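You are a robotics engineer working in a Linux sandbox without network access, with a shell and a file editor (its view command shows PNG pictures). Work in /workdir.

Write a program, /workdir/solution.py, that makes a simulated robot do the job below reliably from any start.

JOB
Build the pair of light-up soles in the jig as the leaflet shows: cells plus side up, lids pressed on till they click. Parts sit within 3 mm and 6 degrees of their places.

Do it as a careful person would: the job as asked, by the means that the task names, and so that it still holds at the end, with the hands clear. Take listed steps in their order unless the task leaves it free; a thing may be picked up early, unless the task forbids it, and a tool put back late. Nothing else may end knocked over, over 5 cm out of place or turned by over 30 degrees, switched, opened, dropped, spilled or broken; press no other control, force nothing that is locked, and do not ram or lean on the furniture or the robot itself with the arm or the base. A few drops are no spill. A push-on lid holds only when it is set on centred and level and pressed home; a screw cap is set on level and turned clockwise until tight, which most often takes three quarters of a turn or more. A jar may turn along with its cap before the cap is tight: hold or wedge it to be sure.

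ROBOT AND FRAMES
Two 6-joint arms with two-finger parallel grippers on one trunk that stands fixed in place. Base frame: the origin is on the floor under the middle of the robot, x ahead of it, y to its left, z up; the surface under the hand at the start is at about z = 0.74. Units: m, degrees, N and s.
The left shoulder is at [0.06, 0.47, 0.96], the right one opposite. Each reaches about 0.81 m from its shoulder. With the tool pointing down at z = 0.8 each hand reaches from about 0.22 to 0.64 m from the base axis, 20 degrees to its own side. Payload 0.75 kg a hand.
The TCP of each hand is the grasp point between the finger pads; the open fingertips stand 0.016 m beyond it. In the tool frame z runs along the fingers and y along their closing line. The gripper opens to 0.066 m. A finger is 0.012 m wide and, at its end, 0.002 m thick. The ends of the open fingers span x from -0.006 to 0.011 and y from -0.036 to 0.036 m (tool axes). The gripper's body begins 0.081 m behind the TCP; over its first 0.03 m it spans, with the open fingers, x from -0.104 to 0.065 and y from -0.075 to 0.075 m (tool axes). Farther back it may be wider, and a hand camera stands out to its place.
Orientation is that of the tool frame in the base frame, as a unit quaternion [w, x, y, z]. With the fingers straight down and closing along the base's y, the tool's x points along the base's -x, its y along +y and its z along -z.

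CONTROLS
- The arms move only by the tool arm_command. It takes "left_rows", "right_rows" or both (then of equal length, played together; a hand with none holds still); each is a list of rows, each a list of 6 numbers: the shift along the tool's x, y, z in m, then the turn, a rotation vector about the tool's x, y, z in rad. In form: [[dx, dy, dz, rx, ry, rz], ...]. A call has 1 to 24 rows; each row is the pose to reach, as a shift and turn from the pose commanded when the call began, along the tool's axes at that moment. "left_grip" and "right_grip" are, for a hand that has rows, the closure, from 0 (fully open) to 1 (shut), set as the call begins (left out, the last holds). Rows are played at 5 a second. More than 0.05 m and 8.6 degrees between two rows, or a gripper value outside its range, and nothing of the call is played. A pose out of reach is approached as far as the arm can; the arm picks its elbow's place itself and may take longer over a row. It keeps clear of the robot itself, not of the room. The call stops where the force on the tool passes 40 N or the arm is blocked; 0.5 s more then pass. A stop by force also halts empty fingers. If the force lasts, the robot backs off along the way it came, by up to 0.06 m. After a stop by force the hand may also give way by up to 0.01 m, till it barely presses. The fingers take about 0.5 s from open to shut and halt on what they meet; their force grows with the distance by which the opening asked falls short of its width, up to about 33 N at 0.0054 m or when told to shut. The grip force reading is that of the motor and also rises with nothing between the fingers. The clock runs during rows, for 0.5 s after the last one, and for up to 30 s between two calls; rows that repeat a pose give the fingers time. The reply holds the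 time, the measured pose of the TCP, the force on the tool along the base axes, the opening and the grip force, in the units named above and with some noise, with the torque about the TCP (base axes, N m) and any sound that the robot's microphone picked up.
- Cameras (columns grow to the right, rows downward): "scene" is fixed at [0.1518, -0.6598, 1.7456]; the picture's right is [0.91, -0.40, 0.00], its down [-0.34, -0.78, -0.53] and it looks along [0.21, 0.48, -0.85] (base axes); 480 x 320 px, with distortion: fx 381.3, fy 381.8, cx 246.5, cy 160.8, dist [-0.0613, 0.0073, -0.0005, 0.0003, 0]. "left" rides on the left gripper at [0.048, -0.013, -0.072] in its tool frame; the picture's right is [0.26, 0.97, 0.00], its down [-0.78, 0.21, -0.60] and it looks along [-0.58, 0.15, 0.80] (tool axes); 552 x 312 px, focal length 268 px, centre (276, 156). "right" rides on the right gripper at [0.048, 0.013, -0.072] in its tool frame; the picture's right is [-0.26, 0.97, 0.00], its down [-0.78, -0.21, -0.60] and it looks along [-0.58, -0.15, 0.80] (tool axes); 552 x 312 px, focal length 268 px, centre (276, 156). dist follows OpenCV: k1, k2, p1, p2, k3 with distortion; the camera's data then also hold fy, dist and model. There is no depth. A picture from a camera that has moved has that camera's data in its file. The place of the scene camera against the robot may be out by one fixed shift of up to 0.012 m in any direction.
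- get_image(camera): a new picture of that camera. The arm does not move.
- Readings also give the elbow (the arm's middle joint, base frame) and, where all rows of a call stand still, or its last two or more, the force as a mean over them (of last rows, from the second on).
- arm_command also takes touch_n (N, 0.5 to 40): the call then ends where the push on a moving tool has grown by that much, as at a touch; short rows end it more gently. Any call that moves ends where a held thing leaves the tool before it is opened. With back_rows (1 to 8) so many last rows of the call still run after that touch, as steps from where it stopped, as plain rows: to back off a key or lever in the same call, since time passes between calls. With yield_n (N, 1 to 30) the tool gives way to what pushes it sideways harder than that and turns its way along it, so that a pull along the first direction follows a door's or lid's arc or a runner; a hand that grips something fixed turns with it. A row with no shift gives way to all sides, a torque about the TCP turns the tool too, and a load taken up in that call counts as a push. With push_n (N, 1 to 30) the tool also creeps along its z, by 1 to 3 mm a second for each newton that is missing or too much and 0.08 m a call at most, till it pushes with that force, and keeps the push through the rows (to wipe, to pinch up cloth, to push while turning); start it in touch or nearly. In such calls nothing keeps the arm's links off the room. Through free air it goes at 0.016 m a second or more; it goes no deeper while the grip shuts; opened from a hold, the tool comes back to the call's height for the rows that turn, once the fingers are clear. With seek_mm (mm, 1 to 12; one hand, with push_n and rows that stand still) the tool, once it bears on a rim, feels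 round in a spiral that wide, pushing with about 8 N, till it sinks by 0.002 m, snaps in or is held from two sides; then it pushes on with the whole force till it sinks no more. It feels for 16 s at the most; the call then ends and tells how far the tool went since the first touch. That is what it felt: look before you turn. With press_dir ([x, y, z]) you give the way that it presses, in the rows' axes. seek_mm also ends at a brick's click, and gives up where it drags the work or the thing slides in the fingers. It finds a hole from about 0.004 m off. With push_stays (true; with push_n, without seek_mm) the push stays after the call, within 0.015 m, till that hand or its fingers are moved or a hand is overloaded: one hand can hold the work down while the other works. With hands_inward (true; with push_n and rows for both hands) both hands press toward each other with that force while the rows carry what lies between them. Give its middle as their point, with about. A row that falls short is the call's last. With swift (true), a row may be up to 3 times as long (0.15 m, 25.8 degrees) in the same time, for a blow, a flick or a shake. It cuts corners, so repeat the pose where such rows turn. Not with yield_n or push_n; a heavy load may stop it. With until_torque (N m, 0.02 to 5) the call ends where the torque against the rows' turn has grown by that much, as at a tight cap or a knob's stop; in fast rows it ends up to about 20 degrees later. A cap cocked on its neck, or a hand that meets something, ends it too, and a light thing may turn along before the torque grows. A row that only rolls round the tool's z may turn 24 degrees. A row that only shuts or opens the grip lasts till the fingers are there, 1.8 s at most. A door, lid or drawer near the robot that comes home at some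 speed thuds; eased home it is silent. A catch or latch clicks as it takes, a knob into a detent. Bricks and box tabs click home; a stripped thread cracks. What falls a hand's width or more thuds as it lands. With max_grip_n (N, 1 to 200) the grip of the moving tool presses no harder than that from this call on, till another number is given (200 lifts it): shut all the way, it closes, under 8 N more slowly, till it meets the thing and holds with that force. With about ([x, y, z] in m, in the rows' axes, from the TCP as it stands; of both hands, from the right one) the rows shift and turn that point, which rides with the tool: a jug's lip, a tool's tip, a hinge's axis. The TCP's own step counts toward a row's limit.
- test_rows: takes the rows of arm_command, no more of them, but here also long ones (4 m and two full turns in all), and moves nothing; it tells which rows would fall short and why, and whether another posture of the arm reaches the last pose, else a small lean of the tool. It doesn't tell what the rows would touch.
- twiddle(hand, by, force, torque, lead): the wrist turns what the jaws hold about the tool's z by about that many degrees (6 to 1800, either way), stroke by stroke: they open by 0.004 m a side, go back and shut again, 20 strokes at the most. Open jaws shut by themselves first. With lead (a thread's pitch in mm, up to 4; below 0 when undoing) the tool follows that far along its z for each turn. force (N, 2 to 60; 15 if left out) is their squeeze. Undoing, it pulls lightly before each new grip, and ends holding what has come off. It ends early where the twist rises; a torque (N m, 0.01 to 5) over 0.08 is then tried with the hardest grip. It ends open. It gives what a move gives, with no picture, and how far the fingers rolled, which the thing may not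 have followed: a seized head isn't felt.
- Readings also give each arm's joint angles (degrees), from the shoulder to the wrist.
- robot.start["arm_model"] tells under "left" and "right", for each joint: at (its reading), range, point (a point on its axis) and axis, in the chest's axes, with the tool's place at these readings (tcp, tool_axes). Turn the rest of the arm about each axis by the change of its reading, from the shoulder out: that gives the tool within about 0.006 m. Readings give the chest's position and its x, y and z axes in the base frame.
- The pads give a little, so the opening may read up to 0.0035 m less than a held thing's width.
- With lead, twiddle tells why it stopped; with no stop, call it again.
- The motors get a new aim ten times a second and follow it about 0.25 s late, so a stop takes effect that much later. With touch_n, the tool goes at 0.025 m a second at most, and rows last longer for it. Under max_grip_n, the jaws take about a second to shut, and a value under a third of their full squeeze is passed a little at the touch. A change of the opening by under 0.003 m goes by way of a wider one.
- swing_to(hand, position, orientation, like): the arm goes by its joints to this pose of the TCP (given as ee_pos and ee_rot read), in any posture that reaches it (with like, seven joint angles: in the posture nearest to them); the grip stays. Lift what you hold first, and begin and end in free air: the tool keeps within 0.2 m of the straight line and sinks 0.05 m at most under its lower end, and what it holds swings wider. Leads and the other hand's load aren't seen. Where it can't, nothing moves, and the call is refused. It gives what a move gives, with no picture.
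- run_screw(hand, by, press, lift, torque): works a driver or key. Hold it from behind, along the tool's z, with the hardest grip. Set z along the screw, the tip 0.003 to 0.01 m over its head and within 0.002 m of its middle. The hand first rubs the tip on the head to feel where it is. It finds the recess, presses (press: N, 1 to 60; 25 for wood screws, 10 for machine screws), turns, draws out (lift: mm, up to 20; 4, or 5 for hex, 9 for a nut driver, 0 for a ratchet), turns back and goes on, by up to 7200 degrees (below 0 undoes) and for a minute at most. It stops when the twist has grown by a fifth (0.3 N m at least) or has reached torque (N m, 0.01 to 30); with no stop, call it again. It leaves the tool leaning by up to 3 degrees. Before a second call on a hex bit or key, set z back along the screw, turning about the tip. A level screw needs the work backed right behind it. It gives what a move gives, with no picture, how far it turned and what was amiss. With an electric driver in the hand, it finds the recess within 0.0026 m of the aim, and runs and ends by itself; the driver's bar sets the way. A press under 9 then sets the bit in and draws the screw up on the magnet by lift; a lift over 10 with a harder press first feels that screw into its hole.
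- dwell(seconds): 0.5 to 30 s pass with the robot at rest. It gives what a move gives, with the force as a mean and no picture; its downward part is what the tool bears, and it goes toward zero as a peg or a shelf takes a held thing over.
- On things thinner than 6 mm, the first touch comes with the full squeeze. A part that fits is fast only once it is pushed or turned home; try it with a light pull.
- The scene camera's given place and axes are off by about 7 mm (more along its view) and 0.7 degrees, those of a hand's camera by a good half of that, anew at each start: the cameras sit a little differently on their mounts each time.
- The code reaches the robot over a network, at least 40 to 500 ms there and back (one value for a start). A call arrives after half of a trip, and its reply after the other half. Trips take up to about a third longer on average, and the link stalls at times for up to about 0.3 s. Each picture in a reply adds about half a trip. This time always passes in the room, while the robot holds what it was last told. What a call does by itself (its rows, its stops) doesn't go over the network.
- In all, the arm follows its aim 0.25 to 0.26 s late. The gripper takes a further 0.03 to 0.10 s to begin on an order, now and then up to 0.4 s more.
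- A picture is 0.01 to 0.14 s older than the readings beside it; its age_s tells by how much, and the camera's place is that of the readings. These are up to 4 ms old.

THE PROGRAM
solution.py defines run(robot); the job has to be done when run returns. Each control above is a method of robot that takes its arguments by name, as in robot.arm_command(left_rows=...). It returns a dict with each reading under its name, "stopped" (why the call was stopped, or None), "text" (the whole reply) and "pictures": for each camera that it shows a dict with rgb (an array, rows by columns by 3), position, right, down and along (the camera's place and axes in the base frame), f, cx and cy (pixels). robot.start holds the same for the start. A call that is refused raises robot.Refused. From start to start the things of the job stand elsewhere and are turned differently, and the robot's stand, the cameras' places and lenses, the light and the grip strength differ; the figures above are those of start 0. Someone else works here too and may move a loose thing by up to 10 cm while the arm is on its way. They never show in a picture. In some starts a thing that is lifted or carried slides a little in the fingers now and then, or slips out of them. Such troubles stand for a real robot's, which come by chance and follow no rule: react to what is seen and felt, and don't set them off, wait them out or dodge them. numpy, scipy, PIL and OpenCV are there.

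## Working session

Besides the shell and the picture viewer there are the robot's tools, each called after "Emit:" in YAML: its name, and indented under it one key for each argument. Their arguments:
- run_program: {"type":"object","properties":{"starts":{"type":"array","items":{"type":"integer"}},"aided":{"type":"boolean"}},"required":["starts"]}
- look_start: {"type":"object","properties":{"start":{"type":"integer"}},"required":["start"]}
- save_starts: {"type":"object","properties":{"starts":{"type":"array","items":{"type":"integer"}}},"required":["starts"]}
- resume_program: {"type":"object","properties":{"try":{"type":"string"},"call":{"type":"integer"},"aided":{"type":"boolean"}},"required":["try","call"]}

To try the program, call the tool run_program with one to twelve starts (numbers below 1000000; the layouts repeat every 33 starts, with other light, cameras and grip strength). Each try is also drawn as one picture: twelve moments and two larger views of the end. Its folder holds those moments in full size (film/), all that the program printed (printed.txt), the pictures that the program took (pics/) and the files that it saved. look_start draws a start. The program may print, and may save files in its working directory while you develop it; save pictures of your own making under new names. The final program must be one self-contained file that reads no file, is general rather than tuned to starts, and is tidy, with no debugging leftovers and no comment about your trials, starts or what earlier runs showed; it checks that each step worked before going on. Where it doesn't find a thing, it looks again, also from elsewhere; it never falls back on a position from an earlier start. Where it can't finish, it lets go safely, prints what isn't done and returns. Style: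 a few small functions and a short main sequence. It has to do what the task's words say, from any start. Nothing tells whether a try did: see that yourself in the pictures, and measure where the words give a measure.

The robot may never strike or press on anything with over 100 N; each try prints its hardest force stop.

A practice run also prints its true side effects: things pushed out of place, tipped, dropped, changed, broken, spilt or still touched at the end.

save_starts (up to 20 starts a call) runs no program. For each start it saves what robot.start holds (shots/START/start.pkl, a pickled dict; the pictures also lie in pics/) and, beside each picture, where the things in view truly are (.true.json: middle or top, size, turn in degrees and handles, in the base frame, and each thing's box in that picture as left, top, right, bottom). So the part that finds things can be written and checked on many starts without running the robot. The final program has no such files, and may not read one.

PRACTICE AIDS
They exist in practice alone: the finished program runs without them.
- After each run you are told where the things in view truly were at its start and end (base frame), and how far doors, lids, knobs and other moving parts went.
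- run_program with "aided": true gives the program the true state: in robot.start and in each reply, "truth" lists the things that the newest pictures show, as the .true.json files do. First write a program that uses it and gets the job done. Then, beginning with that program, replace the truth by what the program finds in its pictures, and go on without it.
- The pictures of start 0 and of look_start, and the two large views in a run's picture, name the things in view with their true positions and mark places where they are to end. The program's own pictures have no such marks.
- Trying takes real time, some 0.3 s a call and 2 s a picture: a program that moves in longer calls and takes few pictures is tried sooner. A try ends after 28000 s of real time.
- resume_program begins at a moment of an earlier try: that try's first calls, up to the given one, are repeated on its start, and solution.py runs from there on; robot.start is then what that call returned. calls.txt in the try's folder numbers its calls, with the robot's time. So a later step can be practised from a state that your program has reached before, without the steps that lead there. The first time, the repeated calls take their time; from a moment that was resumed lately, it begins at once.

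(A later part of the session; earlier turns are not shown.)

```bash
cd /workdir; cat dev/src/c_world.py dev/src/d_plan.py
```

```text
# ---------------------------------------------------------------- what is known of the room and the arms

# An arm's errors: the joints' offsets, the tool's, and a part that holds only near one pose.
LOCAL_DOUBT = np.r_[0.4, 0.4, 0.4, rad([0.1, 0.1, 0.1])]
ARM_DOUBT = np.r_[rad([1, 0.5, 1.3, 2.2, 2.5, 2.6]), 0.6, 0.6, 1, rad([0.35, 0.35, 0.2]), LOCAL_DOUBT]
ARM_DRIFT = np.r_[rad([0.01, 0.01, 0.02, 0.03, 0.03, 0.03]), np.zeros(6)]
LYING = np.r_[40, 40, 0.15, 0.002, 0.002, 0.5]
TURNS = {"shank": (0, 180), "heel light": (0, 180)} | dict.fromkeys(ROUND, range(0, 360, 10))


class Thing:
    def __init__(self, kind, side):
        self.kind, self.side, self.T = kind, side, None
        self.slot, self.score, self.askew, self.tried = None, 0.0, False, []
        self.seat, self.local, self.fitted = None, None, False

    @property
    def shape(self):
        return SHAPES[self.side][self.kind]

    @property
    def top(self):
        return (self.T @ pose(self.shape.height * Z))[:3, 3]

    @property
    def goal(self):
        return self.seat.T @ self.local

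    @property
    def depth(self):
        """How far the part goes into its seat."""
        return self.seat.shape.height - self.local[2, 3]

    def proud(self, T):
        """How far the highest point of the part's foot is from home, with the part at T."""
        return carry(inv(self.goal) @ T, at_height(self.shape.rim, 0))[:, 2].max()

    def astray(self, T):
        """How far the part lies to the side of its place, with the part at T."""
        return norm((inv(self.goal) @ T)[:2, 3])

    def covers(self, T, margin=5):
        """Whether a place lies within the thing's outline."""
        return cv2.pointPolygonTest(np.float32(self.shape.rim), (inv(self.T) @ T)[:2, 3], True) > -margin

    def stack(self):
        return [self] + (self.seat.stack() if self.seat else [])

    def alike(self, T):
        """The poses in which the part looks the same as in T."""
        return T @ spin(Z, rad(np.array(TURNS.get(self.kind, (0,)), float)))

    def nearest(self, T):
        return max(self.alike(T), key=lambda M: M[:3, 0] @ self.T[:3, 0])


class World:
    """A Kalman filter over the arms' reading errors and the things' poses."""

    def __init__(self):
        self.errors = np.zeros(36)
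        self.P = np.diag(np.r_[ARM_DOUBT, ARM_DOUBT] ** 2)
        self.things, self.clicks, self.last = [], 0, {1: np.zeros(6), -1: np.zeros(6)}

    @staticmethod
    def slots(side):
        return np.arange(18) + (0 if side > 0 else 18)

    def hand(self, side, q, errors=None):
        e = self.errors[self.slots(side)] if errors is None else errors
        return forward(side, q + e[..., :6]) @ pose(e[..., 6:9] + e[..., 12:15], e[..., 9:12] + e[..., 15:])

    def joints(self, side, T):
        e = self.errors[self.slots(side)]
        return inverse(side, T @ inv(untwist(e[6:12] + e[12:]))) - e[:6]

    def all(self, kind):
        return [t for t in self.things if t.kind == kind]

    def put(self, thing, T, doubt=LYING):
        """Enters a thing, or forgets all that was known of its place."""
        if thing.slot is None:
            thing.slot, self.P = len(self.P) + np.arange(6), np.pad(self.P, (0, 6))
        if thing not in self.things:
            self.things.append(thing)
        thing.T = T
        self.P[thing.slot], self.P[:, thing.slot] = 0, 0
        self.P[thing.slot, thing.slot] = doubt ** 2

    def loosen(self, thing, by):
        self.P[thing.slot, thing.slot] += np.r_[by, by, 0, 0, 0, by / thing.shape.radius] ** 2

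    def begin(self, view, arm, q):
        """Makes this the newest picture."""
        slots = self.slots(arm.side)
        kept = np.ones(len(self.P))
        kept[slots[12:]] = 0.8 * np.exp(-norm(q - self.last[arm.side]) / rad(15))
        self.errors *= kept[:36]
        self.P *= np.outer(kept, kept)
        self.P[slots, slots] += np.r_[ARM_DRIFT ** 2, (1 - kept[slots[12:]] ** 2) * LOCAL_DOUBT ** 2]
        hands = self.hand(arm.side, q, self.errors[slots] + 1e-4 * np.eye(19, 18))
        view.slopes = np.array([twist(inv(hands[-1]) @ T) for T in hands[:-1]]).T / 1e-4
        view.arm, view.q, self.last[arm.side] = arm, q, q
        self.locate(view)

    def locate(self, view):
        view.hand = self.hand(view.arm.side, view.q)
        view.camera = view.hand @ view.arm.mount

    def slopes(self, view, T, slot=None):
        """How the pose at which the camera sees a thing changes with the filter's state."""
        H = np.zeros((6, len(self.P)))
        H[:, self.slots(view.arm.side)] = -adjoint(inv(T) @ view.hand) @ view.slopes
        if slot is not None:
            H[:, slot] = np.eye(6)
        return H

    def trial(self, view, shape, T, doubt, **options):
        """Fits a shape near the pose T without learning from it. Returns the pose, the share found and the count."""
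        H = self.slopes(view, T)
        spread = H @ self.P @ H.T + np.diag(doubt ** 2)
        d, _, share, count = fit([(view, view.camera, view.fingers)], shape, T, spread, **options)
        return T @ untwist(d), share, count

    def hidden(self, view, thing, T):
        """What the fingers, their load, the things at least as high as this one and the rim of its seat hide."""
        seen, top = inv(view.camera), T[2, 3] + thing.shape.height
        bodies = [carry(seen @ t.T, t.shape.hull) for t in self.things * (not thing.askew)
                  if t not in thing.stack() and t is not view.arm.load and t.top[2] > top - 5 and t.kind != "jig"
                  and norm(t.top - T[:3, 3]) < t.shape.radius + thing.shape.radius + 30]
        if view.arm.load:
            bodies.append(carry(inv(view.arm.mount) @ view.arm.hold, view.arm.load.shape.hull))
        hidden = view.fingers | view.mask(bodies, 3)
        if thing.seat and top < thing.seat.top[2] - 0.8:
            opening = at_height(grown(thing.shape.rim, GAP - 0.4), thing.depth)
            hidden |= ~view.mask([carry(seen @ thing.goal, opening)], 0)
        return hidden

    def observe(self, view, thing, start=None, enough=0.4, **options):
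        """Learns from a thing's edges in the newest picture. Tells whether it was seen where it could be."""
        H = self.slopes(view, thing.T, thing.slot)
        spread = H @ self.P @ H.T
        blur = view.f * np.sqrt(np.trace(spread[:3, :3])) / norm(thing.top - view.camera[:3, 3])
        options.setdefault("reaches", np.geomspace(np.clip(3 * blur, 4, 15), 2, 4 + 2 * (blur > 2.5)))
        options.setdefault("foot", IN_SEAT if thing.seat or thing.askew else ON_MAT)
        start = thing.T if start is None else start
        d, after, share, count = fit([(view, view.camera, self.hidden(view, thing, start))], thing.shape, thing.T,
                                     spread, start, **options)
        surprise = d @ np.linalg.solve(spread, d)
        view.notes = getattr(view, "notes", "") + f" {thing.kind}:{share:.2f}/{count}/{surprise:.0f}" * (count > 0)  #DEV
        if share < 0.55 or count < enough * min(100, len(thing.shape.rim)) or surprise > 40:
            return False
        gain = self.P @ H.T @ inv(spread)
        change = gain @ d
        self.P -= gain @ (spread - after) @ gain.T
        self.P = (self.P + self.P.T) / 2
        self.errors += change[:36]
        for t in self.things:
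            t.T = t.T @ untwist(change[t.slot])
        self.locate(view)
        return True

    def sightings(self, view, kind, z=TABLE, doubt=LYING):
        """The parts of a kind that lie at about this height in the picture, as (score, side, pose)."""
        taken = []
        for points, outward in list(blobs(view, kind, z)):
            options = []
            if any(abs(points.mean() - at) < 0.5 * SHAPES[1][kind].radius for at in taken):
                continue
            for side in (1, -1) if kind in HANDED + ("jig",) else (1,):
                shape = SHAPES[side][kind]
                count = 2 if kind in HANDED else 1
                options += [(m, side, p, yaw) for m, p, yaw in
                            alignments(shape.holes[0] if kind == "jig" else shape.rim, points, outward, count)]
            found = []
            for misfit, side, place, yaw in sorted(options, key=lambda o: o[0]):
                if misfit < min(o[0] for o in options) + 0.12:
                    side = 1 if kind == "jig" else side
                    shape = SHAPES[side][kind]
                    T = pose((place.real, place.imag, z), yaw * (kind not in ROUND) * Z)
                    T, score, count = self.trial(view, shape, T, doubt, reaches=(8, 6, 4, 2.5, 2))
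                    if score > 0.55 and count > 0.5 * len(shape.rim) and coloured(view, kind, shape, T) > 0.7:
                        if "cushion" in kind:
                            score += mark_match(view, inv(view.camera) @ T, shape, LETTERS[side])
                        found.append((score, side, T))
            if found:
                best = max(found, key=lambda f: f[0])
                taken += [best[2][:2, 3] @ [1, 1j]] * int(best[0] > 0.75)
                yield best

    def notice(self, view, kind, z=TABLE):
        """Enters the loose parts of a kind that the picture shows. Returns them."""
        seen = []
        for score, side, T in list(self.sightings(view, kind, z)):
            others = (self.all("cell rest") + self.all("heel light") + self.all("midsole")) * (kind in ("shank", "cell"))
            others += self.all("jig") * (kind != "jig")
            if any(t.covers(T) for t in others):
                continue
            near = [t for t in self.all(kind) if not t.seat and t is not view.arm.load
                    and norm(t.T[:2, 3] - T[:2, 3]) < 20 + t.shape.radius]
            thing = min(near, key=lambda t: norm(t.T[:2, 3] - T[:2, 3])) if near else Thing(kind, side)
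            if thing in seen:
                continue
            T = thing.nearest(T) if near else T
            if not (near and side == thing.side and self.observe(view, thing, T, reaches=(3, 2))):
                if score < thing.score - 0.15:
                    continue
                thing.side, thing.score = side, score
                self.put(thing, level(T, z))
                self.observe(view, thing, T, reaches=(3, 2))
            thing.score = max(thing.score, score)
            seen.append(thing)
        return seen

# ---------------------------------------------------------------- room to move, grasps and routes

CELL = 2.5
GRID = np.stack(np.meshgrid(np.arange(0, 1000, CELL), np.arange(-850, 850, CELL), indexing="ij"), -1)
STAND_FRONT, STAND_TOP = 185, 835
DOWN = spin(Y, np.pi)
BODY = np.array([(x, y, z) for x in (-104, -50, 0, 65) for y in (-75, 0, 75) for z in (-81, -125)] +
                [(x, y, z) for x in (30, 66) for y in (-35, 35) for z in (-62,)] +
                [(x, y, z) for x in (-50, 50) for y in (-50, 50) for z in (-200,)], float)
# Balls (x, y, z, radius) around the hand, which the robot keeps off the edge (x, z) of its own stand.
BULK = np.array([(3, 28, -80, 67), (3, -28, -80, 67), (0, 26, -19, 50), (0, -26, -19, 50), (-69, 0, -163, 89)], float)
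STAND_EDGE = (150, 817)
FINGER_SKIN = np.array([(8, 0, 16), (-2, 0, 16), (8, 3, 15), (-2, 3, 15), (11, 8, 3), (-7, 8, 3), (14, 15, -12),
                        (-12, 15, -12), (24, 27, -36), (-20, 27, -36), (24, 4, -36), (-20, 4, -36)], float)
# How far below a part's top the fingertips go.
DEPTHS = {"outsole": 7.5, "midsole": 6.5, "toe cushion": 5, "ball cushion": 5, "shank": 3.5, "heel light": 6,
          "cell": 4.2, "lid": 3.8}
# By how many degrees a part is tipped to go in, and the directions of the corners that may go first.
LEADS = {"outsole": (6, [270, 85]), "midsole": (6, [270, 85]), "ball cushion": (10, [60, 140, 240, 320]),
         "toe cushion": (10, [90, 220, 340]), "heel light": (8, [45, 135, 225, 315]), "lid": (12, range(0, 360, 15))}
Grasp = namedtuple("Grasp", "T width opening cost")
Leg = namedtuple("Leg", "side grasp target last")


def chords(kind, side):
    """Lines along which the fingers can close on a part: (cost, middle, span), with points as complex numbers."""
    shape = SHAPES[side][kind]
    edge = np.isin(shape.group, (0, 2) if "sole" in kind else (0,))
    points, outward = shape.points[edge, :2] @ [1, 1j], shape.normals[edge, :2] @ [1, 1j]
    i, j = np.triu_indices(len(points), 1)
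    span, middle = points[i] - points[j], (points[i] + points[j]) / 2
    slant = np.maximum(abs(np.angle(outward[i] / span)), abs(np.angle(-outward[j] / span)))
    wall = abs(span) < 13
    outer = (shape.group[edge][i] == 0) & (shape.group[edge][j] == 0)
    cost = (slant / rad(14)) ** 2 + (abs(middle) / 0.8 / shape.radius) ** 2 + 0.8 * wall + (abs(span) - 61).clip(0) / 3
    cost += 2 * (kind == "heel light") * (abs(span) > 40) + 4 * (slant > rad(7)) * ("sole" not in kind)
    square = (slant < rad(13 if "sole" in kind else 20)) & (wall | outer) & (abs(span) < OPEN - 3)
    found, apart = [], 0.1 if kind in ROUND else 0.24
    for k in sorted(np.flatnonzero(square), key=cost.__getitem__):
        if all(abs(middle[k] - m) > 22 or abs(np.sin(np.angle(span[k] / s))) > apart for _, m, s in found):
            found.append((cost[k], middle[k], span[k]))
    return found


def hands_at(point, angles):
    """Poses with the fingertips at a point, closing along these angles and leaning about that line, and the leans' costs."""
    angle, flip, lean = (a.ravel() for a in np.meshgrid(angles, (0, 180), np.arange(-48, 49, 6)))
    turns = spin(Z, angle + rad(flip - 90)) @ spin(Y, rad(lean)) @ DOWN
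    a, b = np.moveaxis(carry(turns, FINGER_EDGE[1:3] * [1, 0, 1]), 1, 0)
    touch = a + np.clip(0.5 + (lean[:, None] - 6) / 50, 0.15, 0.85) * (b - a)
    touch[:, 2] = np.minimum(a[:, 2], b[:, 2])
    return pose(point - touch) @ turns, ((lean - 6) / 22) ** 2


@cache
def grasps(kind, side):
    """All the ways to hold a part, in its frame, as one Grasp of arrays."""
    found = []
    for cost, middle, span in chords(kind, side):
        width = abs(span)
        shallow = kind == "midsole" and width < 13
        z = SHAPES[side][kind].height - (4.6 if shallow else DEPTHS[kind])
        found += [(T, width, min(OPEN, width + 14), cost + 1.5 * shallow + lean * (1 + 2 * shallow))
                  for T, lean in zip(*hands_at(np.array([middle.real, middle.imag, z]), [np.angle(span)]))]
    return Grasp(*map(np.array, zip(*found)))


def leads(thing):
    return [np.array([np.cos(a) * thing.side, np.sin(a), 0]) for a in rad(LEADS[thing.kind][1])]


def tipped(thing, way):
    """A part's pose against home, with the corner that lies this way in its place and the rest tipped up."""
    rim = at_height(thing.shape.rim * (0.8 if thing.kind == "lid" else 1), 0)
    corner = rim[np.argmax(rim @ way)]
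    return pose(corner) @ spin(np.cross(Z, way), rad(LEADS[thing.kind][0])) @ pose(-corner)


def skin(width):
    half = FINGER_SKIN + np.multiply.outer(width, Y / 2)[..., None, :]
    return np.concatenate([half, half * [1, -1, 1]], -2)


def lookup(grid, points):
    at = np.clip(np.round((points[..., :2] - GRID[0, 0]) / CELL), 0, np.array(grid.shape) - 1).astype(int)
    return grid[at[..., 0], at[..., 1]]


def area(T, *curves):
    mask = np.zeros(GRID.shape[:2], np.uint8)
    for curve in curves:
        at = (carry(T, curve)[:, :2] - GRID[0, 0]) / CELL
        cv2.fillPoly(mask, [np.int32(at[:, ::-1].round())], 1)
    return mask > 0


def footprint(thing, margin=0.0):
    return area(thing.T, *(at_height(grown(thing.shape.rim, margin), z) for z in (0, thing.shape.height)))


def disc(radius):
    return cv2.getStructuringElement(cv2.MORPH_ELLIPSE, (2 * int(radius / CELL) + 1,) * 2)


class Room:
    """Heights of what the hand must stay above, and where the mat is free."""

    def __init__(self, world):
        self.world = world
        self.mat = np.zeros(GRID.shape[:2], bool)
        self.fixed = np.where(GRID[..., 0] > 610, 1010.0, TABLE + 40)

    def note(self, view):
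        points = carry(inv(view.camera), at_height(GRID.reshape(-1, 2), TABLE))
        self.mat |= (view.shows(view.pixels(points), ~view.mat) & (points[:, 2] > 50)).reshape(self.mat.shape)

    def settle(self, jig):
        """Whatever is neither mat nor a part, beside or behind the jig, counts as tall."""
        for thing in self.world.things:
            self.mat |= footprint(thing, 20)
        self.mat = cv2.morphologyEx(np.uint8(self.mat), cv2.MORPH_CLOSE, disc(25)) > 0
        beyond = GRID[..., 0] - jig.T[0, 3]
        depth = cv2.distanceTransform(np.uint8(~self.mat & (beyond > 130)), cv2.DIST_L2, 3) * CELL
        self.fixed = TABLE + np.where(depth > 0, np.minimum(70 + 1.8 * depth, 275), 0)

    def heights(self, skip=None):
        """Two maps: a close one for the fingers and a wide one for the rest of the hand."""
        close = np.where(GRID[..., 0] < STAND_FRONT, STAND_TOP, self.fixed).astype(np.float32)
        for thing in self.world.things:
            if thing is not skip:
                close = np.where(footprint(thing, 1), np.maximum(close, np.float32(thing.top[2])), close)
        for rest in self.world.all("cell rest"):
            post = area(rest.T, at_height(circle(10), 0))
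            close[post] = close[post].clip(TABLE + REST_HEIGHT)
        return close, cv2.dilate(close, disc(8))

    def free_spots(self, thing, room=14):
        """Poses in which a part can be put down with room around it: on the mat, or resting level on the work."""
        ground = np.where(self.mat & (self.fixed <= TABLE) & (GRID[..., 0] > STAND_FRONT), TABLE, 2000).astype(np.float32)
        for t in sorted(self.world.things, key=lambda t: t.top[2]):
            if t.kind == "jig" or t.seat and "sole" in t.kind:
                ground[footprint(t)] = t.top[2]
                ground[area(t.T, *(at_height(grown(hole, -1.5), 0) for hole in t.shape.holes))] -= 5
            elif t is not thing:
                ground[footprint(t)] = 2000
        x, y, yaw = np.mgrid[220:700:20, -440:441:25, 0:360:360 if thing.kind in ROUND else 20].reshape(3, -1)
        spots = pose(np.c_[x, y, 0 * x], np.outer(rad(yaw), Z))
        inner = at_height(np.r_[thing.shape.rim[::4], thing.shape.rim[::6] / 2], 0)
        z = lookup(cv2.dilate(ground, disc(room)), carry(spots, inner)).max(1)
        spots, z = spots[z < 2000], z[z < 2000]
        borne = lookup(ground, carry(spots, at_height(thing.shape.rim, 0))) > z[:, None] - 1
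        reach = thing.shape.rim @ circle(8)[::2].T
        firm = np.all([(borne & (r > 0.3 * r.max())).any(1) for r in reach.T], axis=0)
        return raised(spots, z)[firm if "sole" in thing.kind else borne.all(1)]


def clearance(heights, T, points):
    points = carry(T, points)
    return (points[..., 2] - lookup(heights, points)).min(-1)


def strain(world, side, heights, T, width, sink=1.5):
    """How awkward hand poses are, with the way down to them; infinite where they can't be taken.

    The fingers may lie up to `sink` too low, for a part that drops the last of its way.
    """
    margin = np.minimum(joint_margin(world.joints(side, T)), joint_margin(world.joints(side, raised(T, 45))))
    cost, reached = np.full(margin.shape, np.inf), margin > 0
    T, width, margin = T[reached], np.broadcast_to(width, margin.shape)[reached], margin[reached]
    low, body = -clearance(heights[0], T, skin(width)), clearance(heights[1], T, BODY)
    stand = (norm((carry(T, BULK[:, :3])[..., ::2] - STAND_EDGE).clip(0), axis=-1) - BULK[:, 3]).min(-1)
    cramped = 0.8 * np.exp(-margin / rad(8)) + 4 * np.exp(-margin / rad(1.7))
    tight = low.clip(0) / 8 + (7 - body).clip(0) / 2 + ((16 - stand).clip(0) / 10) ** 2
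    cost[reached] = np.where((body > 0) & (low < sink), cramped + tight, np.inf)
    return cost


def doubts(thing, side, T):
    """What grasps cost more for being like those that have come to nothing."""
    return sum(np.exp(-2 * norm((T - leg.grasp.T)[..., :3, :3], axis=(-2, -1))) for leg in thing.tried if leg.side == side)


def route(room, thing, goal):
    """The first leg of the cheapest way to get a part to its goal: straight there, or with a stop on the mat.

    A part that lies askew always stops on the mat.
    """
    world, heights, options = room.world, room.heights(thing), grasps(thing.kind, thing.side)
    goals, count = thing.alike(goal), len(options.cost)

    def costs_at(poses, widths, sink):
        return np.hstack([options.cost + doubts(thing, side, options.T)
                          + strain(world, side, heights, poses[:, None] @ options.T, widths, sink) for side in (1, -1)])

    def leg(k, spot=None):
        target = goals[ends[:, k].argmin()] if spot is None else spot
        return Leg(1 if k < count else -1, Grasp(*(field[k % count] for field in options)), target, spot is None)

    def at_spots(costs, spots, breadth):
        best = np.array([k for half in (0, count) for k in half + np.argsort(costs[half:half + count])[:breadth]])
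        table = np.full((len(best), len(spots)), np.inf)
        for row, cost, (side, grasp, _, _) in zip(table, costs[best], map(leg, best)):
            near = (norm(spots[:, :3, 3] - shoulder(side), axis=1) < 830) & (cost < np.inf)
            row[near] = cost + 0.5 * strain(world, side, heights, spots[near] @ grasp.T, grasp.opening)
        return table.min(0), best[table.argmin(0)]

    sink = DEPTHS[thing.kind] + 8 * (thing.kind in ("cell", "heel light"))
    starts = costs_at(thing.T[None], options.opening, 1.5 + thing.askew * DEPTHS[thing.kind] / 3)[0]
    ends = costs_at(goals, options.width + 4, sink)
    if "cushion" in thing.kind:
        tips = goal @ np.array([tipped(thing, way) for way in leads(thing)])
        ends = np.minimum(ends, 3 + costs_at(tips, options.width + 4, sink).min(0))
    direct = 0.3 * starts + ends.min(0) + 1000 * thing.askew
    cheapest, first_leg = direct.min(), leg(direct.argmin())
    route.legs = [first_leg]  #DEV
    for enough, space, breadth in ((2.5, 14, 12), (7, 8, 70)):
        spots = room.free_spots(thing, space) if cheapest > enough else []
        if len(spots):
            (first, givers), (second, takers) = (at_spots(c, spots, breadth) for c in (0.4 * starts, 1.3 * ends.min(0)))
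            costs = 2.6 - space / 10 + first + second + 0.5 * (spots[:, 2, 3] > TABLE + 1)
            costs += norm(spots[:, :2, 3] - goal[:2, 3], axis=1) / 2000
            costs += 3 * (norm(spots[:, :2, 3] - thing.T[:2, 3], axis=1) < 10)
            if costs.min() < cheapest:
                cheapest, first_leg = costs.min(), leg(givers[costs.argmin()], spots[costs.argmin()])
                route.legs = [first_leg, leg(takers[costs.argmin()])]  #DEV
    route.why = cheapest, starts.min(), ends.min()  #DEV
    if cheapest == np.inf:
        raise Trouble(f"the {thing.kind} is out of reach")
    return first_leg


def somersault(room, cell):
    """The leg that takes a cell with the hand leaning one way and stands it on its edge with the hand leaning the other."""
    heights, spots, found = room.heights(cell), room.free_spots(cell, 40), []
    spots = spots[spots[:, 2, 3] < TABLE + 1][::5] @ spin(Z, yaw_of(cell.T))
    for grasp in (Grasp(*fields) for fields in zip(*grasps("cell", 1)) if abs(fields[0][2, 0]) > 0.55):
        upright = raised(spots @ spin(grasp.T[:3, 1], -rad(84) * np.sign(grasp.T[2, 0])), cell.shape.radius - 1.5)
        for side in (1, -1):
            cost = grasp.cost + doubts(cell, side, grasp.T)
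            cost += strain(room.world, side, heights, (cell.T @ grasp.T)[None], grasp.opening)[0]
            if cost < np.inf:
                costs = cost + strain(room.world, side, heights, upright @ grasp.T, grasp.opening)
                found.append((costs.min(), Leg(side, grasp, upright[costs.argmin()], False)))
    cost, leg = min(found, key=lambda f: f[0], default=(np.inf, None))
    if cost == np.inf:
        raise Trouble("the cell can't be turned plus side up")
    return leg
```

```bash
cd /workdir; cat dev/src/e_arm.py
```

```text
# ---------------------------------------------------------------- moving an arm

# A joint comes to rest this far past its command under the arm's weight, and this far short of it by friction.
SAG, SAG_PER_MM = rad([0, 0.5, -0.15, -0.1, 0.1, 0.1]), rad([0, 0.2, -0.1, 0, 0.05, 0]) / 150
FRICTION = rad([0.05, 0.9, 0.45, 0.45, 0.5, 0.25])
CRUISE = TABLE + 70
SLIP = np.r_[0.3, 0.2, 0.3, rad([0.8, 1.5, 0.5])]
log = note = print; mischief = flipper = lambda *a: False  #DEV


def between(q0, q1, step):
    """Even steps of the joints, none of which takes the hand farther than a row may."""
    T = forward(1, np.linspace(q0, q1, 13))
    moves = np.array([twist(inv(a) @ b) for a, b in zip(T, T[1:])])
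    count = 12 * max(norm(moves[:, :3], axis=1).max() / step, norm(moves[:, 3:], axis=1).max() / 0.13)
    return list(np.linspace(q0, q1, int(count) + 2)[1:])


class Arm:
    def __init__(self, robot, room, side):
        self.robot, self.room, self.world, self.side = robot, room, room.world, side
        self.name = "left" if side > 0 else "right"
        self.mount, self.load, self.hold, self.grasped = given_mount(side), None, None, None
        self.read(robot.start)
        self.aim, self.bias = self.q, np.zeros(6)
        self.home = pose((320, 470 * side, 930)) @ DOWN

    def read(self, reply):
        self.q = inverse(self.side, tool_pose(reply, self.name))
        self.width = 1000 * reply[self.name + "_gripper_width"]

    @property
    def T(self):
        return self.world.hand(self.side, self.q)

    def hear(self, reply):
        heard = [line for line in reply["text"].splitlines() if line.startswith("heard")]
        self.world.clicks += sum(("snap" in line or "click" in line) - ("pop" in line) for line in heard)
        return reply

    def lead(self, start, goal):
        """What to add to the joints' command so that they come to rest at the goal."""
        reach = norm((forward(self.side, goal)[:3, 3] - shoulder(self.side))[:2])
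        return FRICTION * np.tanh((goal - start) / rad(0.3)) - SAG - SAG_PER_MM * max(reach - 450, -100) + self.bias

    def rows(self, path):
        moves = inv(forward(self.side, self.aim)) @ forward(self.side, np.array(path))
        return np.array([twist(T) for T in moves]) * np.r_[[0.001] * 3, 1, 1, 1]

    def meets_itself(self, T):
        """Whether the robot's own body bars the way to a pose nearby."""
        return "body" in self.robot.test_rows(**{self.name + "_rows": self.rows([self.joints(T)]).tolist()})["text"]

    def play(self, stops, width=None, **options):
        """Sends the joints through these stops, the fingers going to `width` first. Returns the last reply."""
        stops = list(np.clip(stops, *ENDS))
        path = [q for a, b in zip([self.aim] + stops, stops) for q in between(a, b, 32 if self.load else 46)]
        if width is not None:
            options[self.name + "_grip"] = float(1 - np.clip(width / OPEN, 0, 1))
        while path:
            rows = self.rows(path[:24])
            count = np.argmax(np.r_[norm(rows[:, 3:], axis=1), 9] > 1.6)
            options[self.name + "_rows"] = rows[:count].tolist()
            reply = self.hear(self.robot.arm_command(**options))
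            self.read(reply)
            self.aim, path = path[count - 1], path[count:]
            if reply["stopped"] or "short" in reply["text"]:
                self.aim = self.q
                if self.load and "left the tool" in reply["text"]:
                    raise Lost
                break
        return reply

    def grip(self, width, force=200):
        self.play([self.aim] * 3, width, max_grip_n=force)

    def empty(self):
        self.read(self.hear(self.robot.dwell(seconds=0.5)))
        return self.width < 1.2

    def joints(self, T):
        """The joints for a pose near the present one."""
        return self.q + (self.world.joints(self.side, T) - self.q + np.pi) % (2 * np.pi) - np.pi

    def glide(self, T, free=True):
        """Goes down to a pose at a steady pace.

        In free air a small miss is the joints' lag, and a large one means that the robot has cut a command short.
        """
        goal, length = self.joints(T), norm(T[:3, 3] - self.T[:3, 3])
        if length > 90:
            raise Lost
        stops = np.linspace(self.q, goal, int(length / 5) + 2)[1:] + self.lead(self.q, goal)
        change = goal - self.q  #DEV
        self.play(list(stops) + [stops[-1]] * 2)
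        note('glide', self.side, free, goal, change, self.aim, self.q, self.load and self.load.kind)  #DEV
        miss = (self.T - T)[:3, 3]
        if free and norm(miss) > 7:
            log('RESYNC', miss)  #DEV
            self.aim = inverse(self.side, pose(miss) @ forward(self.side, self.aim))
        elif free:
            self.bias = np.clip(self.bias + (0.5 if length > 20 else 0.2) * (goal - self.q), -rad(1.2), rad(1.2))

    def trace(self, poses, rows):
        """Goes through poses in so many rows each."""
        stops = [self.q] + [self.joints(T) for T in poses]
        return self.play([q + self.lead(a, b) for a, b, n in zip(stops, stops[1:], rows)
                          for q in np.linspace(a, b, n + 1)[1:]])

    def rise(self, height):
        """Goes straight up, the first bit slowly."""
        goals = self.joints(raised(self.T, np.minimum([2, 6, 14, 30, height, height], height)))
        self.play(list(goals + self.lead(self.q, goals[-1])))

    def lowest(self):
        """Points of the fingers and their load, in the hand's frame."""
        return np.vstack([skin(self.width)] + ([carry(self.hold, self.load.shape.hull)] if self.load else []))

    def travel(self, T, width=None):
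        """Goes to a pose in free air, over everything that is known."""
        heights, points = self.room.heights(self.load)[1], self.lowest()
        climb = CRUISE - 10 - carry(self.T, points)[:, 2].min()
        if climb > 8:
            self.rise(climb + 10)
        ends = np.array([self.T, T])
        above = [list(self.world.joints(self.side, raised(ends, height))) for height in (40, 90)]
        inward = [self.world.joints(self.side, pose((x - 1) * (ends[:, :3, 3] - shoulder(self.side)) * [1, 1, 0] + 60 * Z) @ ends)
                  for x in (0.85, 0.6)]
        goal, home = self.world.joints(self.side, np.array([T, self.home]))

        def room_along(stops):
            path = np.array([q for a, b in zip([self.q] + stops, stops) for q in between(a, b, 25)])
            hands = self.world.hand(self.side, path)
            room = np.minimum(clearance(heights, hands, points), clearance(heights, hands, BODY))
            return min(room[:-1].min(initial=22), 22) - 100 * (joint_margin(path).min() < -0.02)

        ways = [[]] + above + [list(way) for way in inward] + [[above[0][0], home, above[0][1]]]
        stops = max((way + [goal] for way in ways), key=room_along)
        stops[-1] = goal + self.lead(([self.q] + stops)[-2], goal)
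        self.play(stops + stops[-1:], width)

    def picture(self):
        """A picture taken with the hand at rest, and the joints then."""
        for _ in range(4):
            before, picture = self.T, self.hear(self.robot.get_image(camera=self.name))["pictures"][self.name]
            self.q = inverse(self.side, picture_pose(picture) @ inv(given_mount(self.side)))
            if norm((self.T - before)[:3, 3]) > 0.7: log('moving', norm((self.T - before)[:3, 3]))  #DEV
            if norm((self.T - before)[:3, 3]) < 1.5:
                break
        return picture, self.q

    def view(self, picture, q):
        view = View(picture, self.mount, self.width)
        self.world.begin(view, self, q)
        return view

    def look(self):
        view = self.view(*self.picture())
        if self.load and not self.follow(view):
            raise Lost
        return view

    def follow(self, view):
        """Finds how the load sits in the fingers now. A slip is believed only if it fits clearly better."""
        about, fits = adjoint(inv(self.grasped) @ pose(13 * Z)), []
        for scale, doubt, reaches in ((1, 0, (4, 2.5, 2)), (5, 0.12, (7, 4, 2.5, 2)), (12, 0.18, (16, 11, 7, 4, 2.5, 2))):
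            spread = about @ np.diag((scale * SLIP) ** 2) @ about.T
            d, _, share, _ = fit([(view, self.mount, view.fingers)], self.load.shape, self.grasped, spread, None, IN_AIR, reaches)
            fits.append((share - doubt, scale, d))
        share, scale, d = max(fits, key=lambda f: f[0])
        log('follow', scale, np.array([100 * f[0] for f in fits]), deg(inv(about) @ d))  #DEV
        note('follow', self.load.kind, self.load.side, self.mount, self.width, self.grasped, view.hand, truth_of(self.load))  #DEV
        if share < 0.4:
            return False
        self.hold = self.grasped @ untwist(d)
        if scale > 1:
            self.grasped = self.hold
        return True

    def viewpoint(self, point, distance, slant=0.0, others=()):
        """The handiest pose that shows a point at about this slant, from another side than the other views do.

        Returns it with its cost.
        """
        heading = np.arctan2(*(point - shoulder(self.side))[1::-1])
        aside, lean, roll, farther = np.mgrid[-30:31:30, -24:49:12, 0:360:30, 0:3].reshape(4, -1)
        turns = spin(Z, heading + rad(aside)) @ spin(Y, -rad(lean)) @ DOWN @ spin(Z, rad(roll))
        aimed = pose(carry(self.mount, np.outer(distance * 1.25 ** farther, (0, -0.15, 1))))
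        T = pose(point) @ turns @ inv(aimed)

        def slants(cameras):
            rays = point - cameras[..., :3, 3]
            return rays[..., :2] / norm(rays, axis=-1, keepdims=True)

        costs = strain(self.world, self.side, self.room.heights(), T, OPEN, -35) + 2 * farther
        costs += (3 + 20 * slant) * (norm(slants(T @ self.mount), axis=1) - slant) ** 2
        costs += 0.25 * norm(self.world.joints(self.side, T) - self.q, axis=1)
        for view in others:
            costs += 3 * np.exp(-(norm(slants(T @ self.mount) - slants(view.camera), axis=1) / 0.6) ** 2)
        return T[costs.argmin()], costs.min()
```

```bash
cd /workdir; sed -n 1,290p dev/src/f_job.py
```

```text
# ---------------------------------------------------------------- finding the parts

ORDER = ("outsole", "midsole", "ball cushion", "toe cushion", "shank", "heel light", "cell", "lid")
SOUGHT = ("jig", "cell rest", "outsole", "midsole", "ball cushion", "toe cushion", "shank", "heel light", "lid")
ASKEW = np.r_[3, 3, 3, rad([9, 9, 4])]
ON_REST = np.r_[1.5, 1.5, LYING[2:]]
FALLEN = np.r_[8, 8, 10, rad([12, 12, 12])]
SURVEY = [(310, 500), (300, 270), (290, 50), (450, 30), (470, 270), (480, 510), (650, 500), (650, 280), (620, 80)]
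SPOTS = at_height(np.mgrid[230:731:50, -600:601:50].reshape(2, -1).T, TABLE)


class Job:
    def __init__(self, robot):
        self.world = World()
        self.room = Room(self.world)
        self.arms = {side: Arm(robot, self.room, side) for side in (1, -1)}
        self.busy = None

    @property
    def jig(self):
        return max(self.world.all("jig"), key=lambda t: t.score)

    def use(self, side):
        """Gives the bench to one arm."""
        if self.busy not in (None, self.arms[side]):
            self.busy.travel(self.busy.home)
        self.busy = self.arms[side]
        return self.busy

    def scan(self, view):
        for kind in SOUGHT:
            self.world.notice(view, kind)
        for shank in self.loose("shank", 1):
            if not shank.askew and any(t.covers(shank.T, -5) for t in self.world.all("midsole")):
                self.world.things.remove(shank)
        self.room.note(view)

    def glances(self, points, distance):
        """Pictures of one place after another, each from another side than the last."""
        views = []
        for point in points:
            arm = self.viewer(point)
            T, cost = arm.viewpoint(point, distance, 0, views)
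            if cost < np.inf:
                arm.travel(T, OPEN)
                views = [self.look(arm)]
                yield views[0]

    def sweep(self, shown):
        """Scans the bench, each picture aimed at the spot that has been shown least."""
        def least_shown():
            spot = SPOTS[shown.argmin()]
            shown[norm(SPOTS - spot, axis=1) < 60] += 0.5
            return spot

        for view in self.glances((least_shown() for _ in range(30)), 280):
            self.scan(view)
            shown += view.takes_in(SPOTS)
            yield view

    def survey(self):
        shown = norm(SPOTS - SPOTS.mean(0), axis=1) / 2000
        for arm in sorted(self.arms.values(), key=lambda arm: -arm.side * arm.T[1, 3]):
            arm.travel(arm.home, OPEN)
        for side in (1, -1):
            arm, shots = self.use(side), []
            for x, y in SURVEY:
                T, cost = arm.viewpoint(np.array([x, y * side, TABLE]), 300)
                if cost < np.inf:
                    arm.travel(T)
                    shots.append(arm.picture())
            arm.mount = fit_mount([View(p, arm.mount, OPEN) for p, _ in shots], arm.mount, OPEN)
            log('MOUNT', fit_mount.quality, deg(twist(inv(given_mount(side)) @ arm.mount)))  #DEV
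            for shot in shots[3:] + shots[2::-1]:
                self.scan(view := arm.view(*shot))
                shown += view.takes_in(SPOTS)
        log('SURVEY', ''.join(f'{len(self.world.all(k))}' for k in SOUGHT))  #DEV
        for count, _ in enumerate(self.sweep(shown), 1):
            if count >= 4 and all(len(self.world.all(kind)) >= 2 - (kind == "jig") for kind in SOUGHT):
                break
        if not self.world.all("jig"):
            raise Trouble("no jig is to be found")
        for rest in self.world.all("cell rest"):
            self.world.put(Thing("cell", 1), raised(rest.T, REST_HEIGHT), ON_REST)
        log('SURVEY', ''.join(f'{len(self.world.all(k))}' for k in SOUGHT))  #DEV

    def seat_for(self, kind, side):
        """The thing that a part goes into, and the part's pose in its frame."""
        if kind == "outsole":
            return self.jig, pose((*JIG_POCKET * [side, 1], 7.9))
        if kind in POCKETS:
            base, local = "midsole", pose((*np.multiply(POCKETS[kind][0], [side, 1]), 12.2 * (kind != "heel light")))
        else:
            base, height = {"midsole": ("outsole", 4.1), "cell": ("heel light", 9), "lid": ("heel light", 13)}[kind]
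            local = pose(height * Z)
        if not self.fitted(base, side):
            raise Trouble(f"the {base} must go in first")
        return self.fitted(base, side)[0], local

    def fitted(self, kind, side):
        return [t for t in self.world.all(kind) if t.fitted and t.side == side]

    def loose(self, kind, side):
        return [t for t in self.world.all(kind) if not t.seat and (t.side == side or kind not in HANDED)]

    def viewer(self, point):
        """Gives the bench to the arm that sees a point best."""
        return self.use(min(self.arms, key=lambda s: self.arms[s].viewpoint(point, 200)[1] + (self.arms[s] is not self.busy)))

    def look(self, arm):
        """A picture, which is also tied to the jig and to what lies in it."""
        view = arm.look()
        covered = [t.seat for t in self.world.all("midsole") if t is not arm.load]
        for thing in self.world.things:
            if thing.kind == "jig" or thing.fitted and thing.shape.holes and thing not in covered:
                self.world.observe(view, thing, enough=0.18)
        return view

    def triangulate(self, thing, starts, doubt):
        """Finds from three sides how a part lies near one of these poses, the first being the likeliest."""
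        self.world.put(thing, starts[0], doubt)
        arm, views = self.viewer(thing.top), []
        for _ in range(3):
            T, cost = arm.viewpoint(thing.top, 135 + thing.shape.radius, 0.55, views)
            if cost < np.inf:
                arm.travel(T, OPEN)
                views.append(self.look(arm))
        fits = []
        for T in starts if views else []:
            looks = [(view, view.camera, self.world.hidden(view, thing, T)) for view in views]
            d, _, share, count = fit(looks, thing.shape, T, np.diag(doubt ** 2), None, IN_SEAT, np.geomspace(2.5 * doubt[2], 2, 5))
            T = T @ untwist(d)
            colour = np.median([coloured(view, thing.kind, thing.shape, T) for view in views])
            fits.append((share * (count > 0.5 * len(thing.shape.rim) and colour > 0.5) - 0.04 * bool(fits), T))
            if len(fits) == 1: log('colour', thing.kind, colour)  #DEV
        share, T = max(fits, key=lambda f: f[0], default=(0, starts[0]))
        note('inspect', thing.kind, thing.side, starts, [(v.n, v.camera, v.arm.mount, v.arm.width) for v in views], thing.seat and thing.goal, truth_of(thing))  #DEV
        log('inspect', thing.kind, np.array([f[0] * 10 for f in fits]), deg(twist(inv(starts[0]) @ T)), 'proud', thing.seat and thing.proud(T), truth_of(thing))  #DEV
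        self.world.put(thing, T, ASKEW / 2)
        return share > 0.6

    def plus_up(self, cell):
        """Looks for the plus on a cell."""
        for view in self.glances([cell.top] * 3, 140):
            if not cell.seat and not self.world.observe(view, cell):
                raise Lost
            log('PLUS', plus_contrast(view, cell), truth_of(cell))  #DEV
            if plus_contrast(view, cell) > 0.12:
                return True
        return False

    def examine(self, thing):
        """Finds how a part lies that has turned up again, or drops it from the list. Tells whether it is there."""
        T, askew, thing.askew = thing.T, thing.askew, True
        leans = raised(T, 5) @ spin(at_height(circle(2), 0), min(0.4, 15 / thing.shape.radius))
        if not self.triangulate(thing, [T, raised(T, 8), raised(T, -8), *leans], FALLEN / 2):
            self.world.things.remove(thing)
        elif not askew and abs(carry(thing.T, at_height(thing.shape.rim, 0))[:, 2] - T[2, 3]).max() < 3.5:
            thing.askew = False
            self.world.put(thing, level(thing.T, T[2, 3]), np.r_[2, 2, ON_REST[2:]])
        return thing in self.world.things

    def fallen(self, view, kind):
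        """Enters a part that lies unknown on top of something, if there is one."""
        for _, side, T in list(self.world.sightings(view, kind, TABLE + 22, FALLEN)):
            thing = Thing(kind, side)
            thing.T, thing.askew = T, True
            unknown = all(norm((t.T - T)[:2, 3]) > 12 for t in self.world.all(kind))
            if unknown and any(t.covers(T, thing.shape.radius / 2) for t in self.world.things) and self.examine(thing):
                return

    def cells(self, view):
        """Enters the cells that a picture shows on the rests or on the mat."""
        self.world.notice(view, "cell")
        for rest in self.world.all("cell rest"):
            T, share, count = self.world.trial(view, SHAPES[1]["cell"], raised(rest.T, REST_HEIGHT), ON_REST)
            if share > 0.6 and count > 25 and all(norm((t.T - T)[:2, 3]) > 15 for t in self.world.all("cell")):
                self.world.put(Thing("cell", 1), T, ON_REST)

    def search(self, kind, side, near):
        """Looks for a part that is missing, from the place where it was last known outward."""
        known = set(self.loose(kind, side))
        for view in self.sweep(norm(SPOTS[:, :2] - near[:2, 3], axis=1) / 200):
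            if kind == "cell":
                self.cells(view)
            if not any(self.examine(thing) for thing in set(self.loose(kind, side)) - known):
                self.fallen(view, kind)
            if set(self.loose(kind, side)) - known:
                return
        if not self.loose(kind, side):
            raise Trouble(f"no {kind} is to be found")

    # ------------------------------------------------------------ carrying the parts

    def refind(self, view, thing):
        """Finds a part again that the fingers may have pushed or turned."""
        for by in (2, 6):
            self.world.loosen(thing, by)
            if self.world.observe(view, thing):
                return True
        return False

    def pick(self, thing, leg):
        """Takes hold of a part and lifts it. Returns the arm."""
        arm, grasp = self.use(leg.side), leg.grasp

        def above(height):
            return raised(thing.T @ grasp.T, height)

        def sight():
            view, planned, side = self.look(arm), thing.T, thing.side
            if "cushion" in thing.kind and not thing.askew:
                self.world.notice(view, thing.kind)
            change = twist(inv(planned) @ thing.T)
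            if thing.side != side or norm(change[:3]) > 15 or norm(change[3:]) > 0.3 or not self.world.observe(view, thing):
                raise Lost

        thing.tried.append(leg)
        arm.travel(above(28) @ pose(-35 * Z), grasp.opening)
        if arm.meets_itself(above(-6)):
            log('BARRED')  #DEV
            thing.tried.append(leg)
            raise Lost
        sight()
        arm.glide(above(28))
        allowance = np.zeros(3)
        for tries in range(6):
            sight()
            arm.glide(pose(allowance) @ above(0), free=False)
            miss = ((arm.T - above(0)) @ [3, 0, 16, 1])[:3]
            log('miss', miss @ arm.T[:3, :3], miss[2])  #DEV
            if abs(miss[2]) < (1 + tries / 5) * min(1.3, DEPTHS[thing.kind] / 2.5) and abs(miss @ arm.T[:3, 0]) < 2.5:
                break
            allowance -= 0.6 * np.clip(miss, -6, [6, 6, 3 - 2.5 * (miss[2] > DEPTHS[thing.kind] - 1 > 3)])
            self.world.loosen(thing, 1)
            arm.rise(26)
        arm.grip(0, 15 if thing.kind == "cell" else 200)
        view = self.look(arm)
        log('width', arm.width, grasp.width, truth_of(thing))  #DEV
        if abs(arm.width - grasp.width) > 2 + grasp.width / 10 or not self.refind(view, thing):
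            arm.grip(grasp.opening)
            thing.tried.append(leg)
            raise Lost
        arm.load, thing.askew = thing, False
        arm.hold = arm.grasped = inv(view.hand) @ thing.T
        arm.rise(55)
        arm.look()
        return arm

    def let_go(self, arm, T, doubt):
        thing, arm.load = arm.load, None
        arm.grip(arm.width + 8)
        self.world.put(thing, T, doubt)
        arm.rise(55)

    def set_down(self, arm, spot):
        arm.travel(raised(spot, 55) @ inv(arm.hold))
        for height in (22, -1):
            self.look(arm)
            arm.glide(raised(spot, height) @ inv(arm.hold), free=height > 0)
        self.let_go(arm, level(arm.T @ arm.hold, spot[2, 3]), np.r_[2, 2, LYING[2:5], 0.06])

    def unload(self, arm):
        """Lets go, low over a free spot of the mat, of a part whose place in the fingers isn't known."""
        with suppress(Lost):
            if not arm.empty():
                poses = raised(self.room.free_spots(arm.load, 20), 2) @ inv(arm.grasped)
                costs = strain(self.world, arm.side, self.room.heights(arm.load), poses, arm.width + 8)
                T = poses[np.argmin(costs + norm((poses - arm.T)[:, :3, 3], axis=1) / 200 + poses[:, 2, 3] / 5)]
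                arm.travel(raised(T, 55))
                arm.glide(T, free=False)
        arm.load = None
        arm.grip(arm.width + 12)

    def turn_over(self, cell):
        """Stands a cell on its edge, drags it past upright and lets it fall on its other face."""
        leg = somersault(self.room, cell)
        log('TURN', leg.side, np.degrees(np.arcsin(leg.grasp.T[2, 0])), leg.target[:3, 3])  #DEV
        arm = self.pick(cell, leg)
        T, ahead = leg.target @ inv(arm.hold), leg.target[:3, 2] * [1, 1, 0]
        arm.travel(raised(T, 55))
        for height in (22, 0):
            arm.glide(raised(T, height), free=height > 0)
        arm.trace([pose(6 * ahead - Z) @ T, pose(13 * ahead - 5 * Z) @ T], [5, 5])
        self.let_go(arm, level(pose(13 * ahead) @ leg.target, TABLE), LYING)
        raise Lost

    def room_to_sink(self, arm, thing):
```

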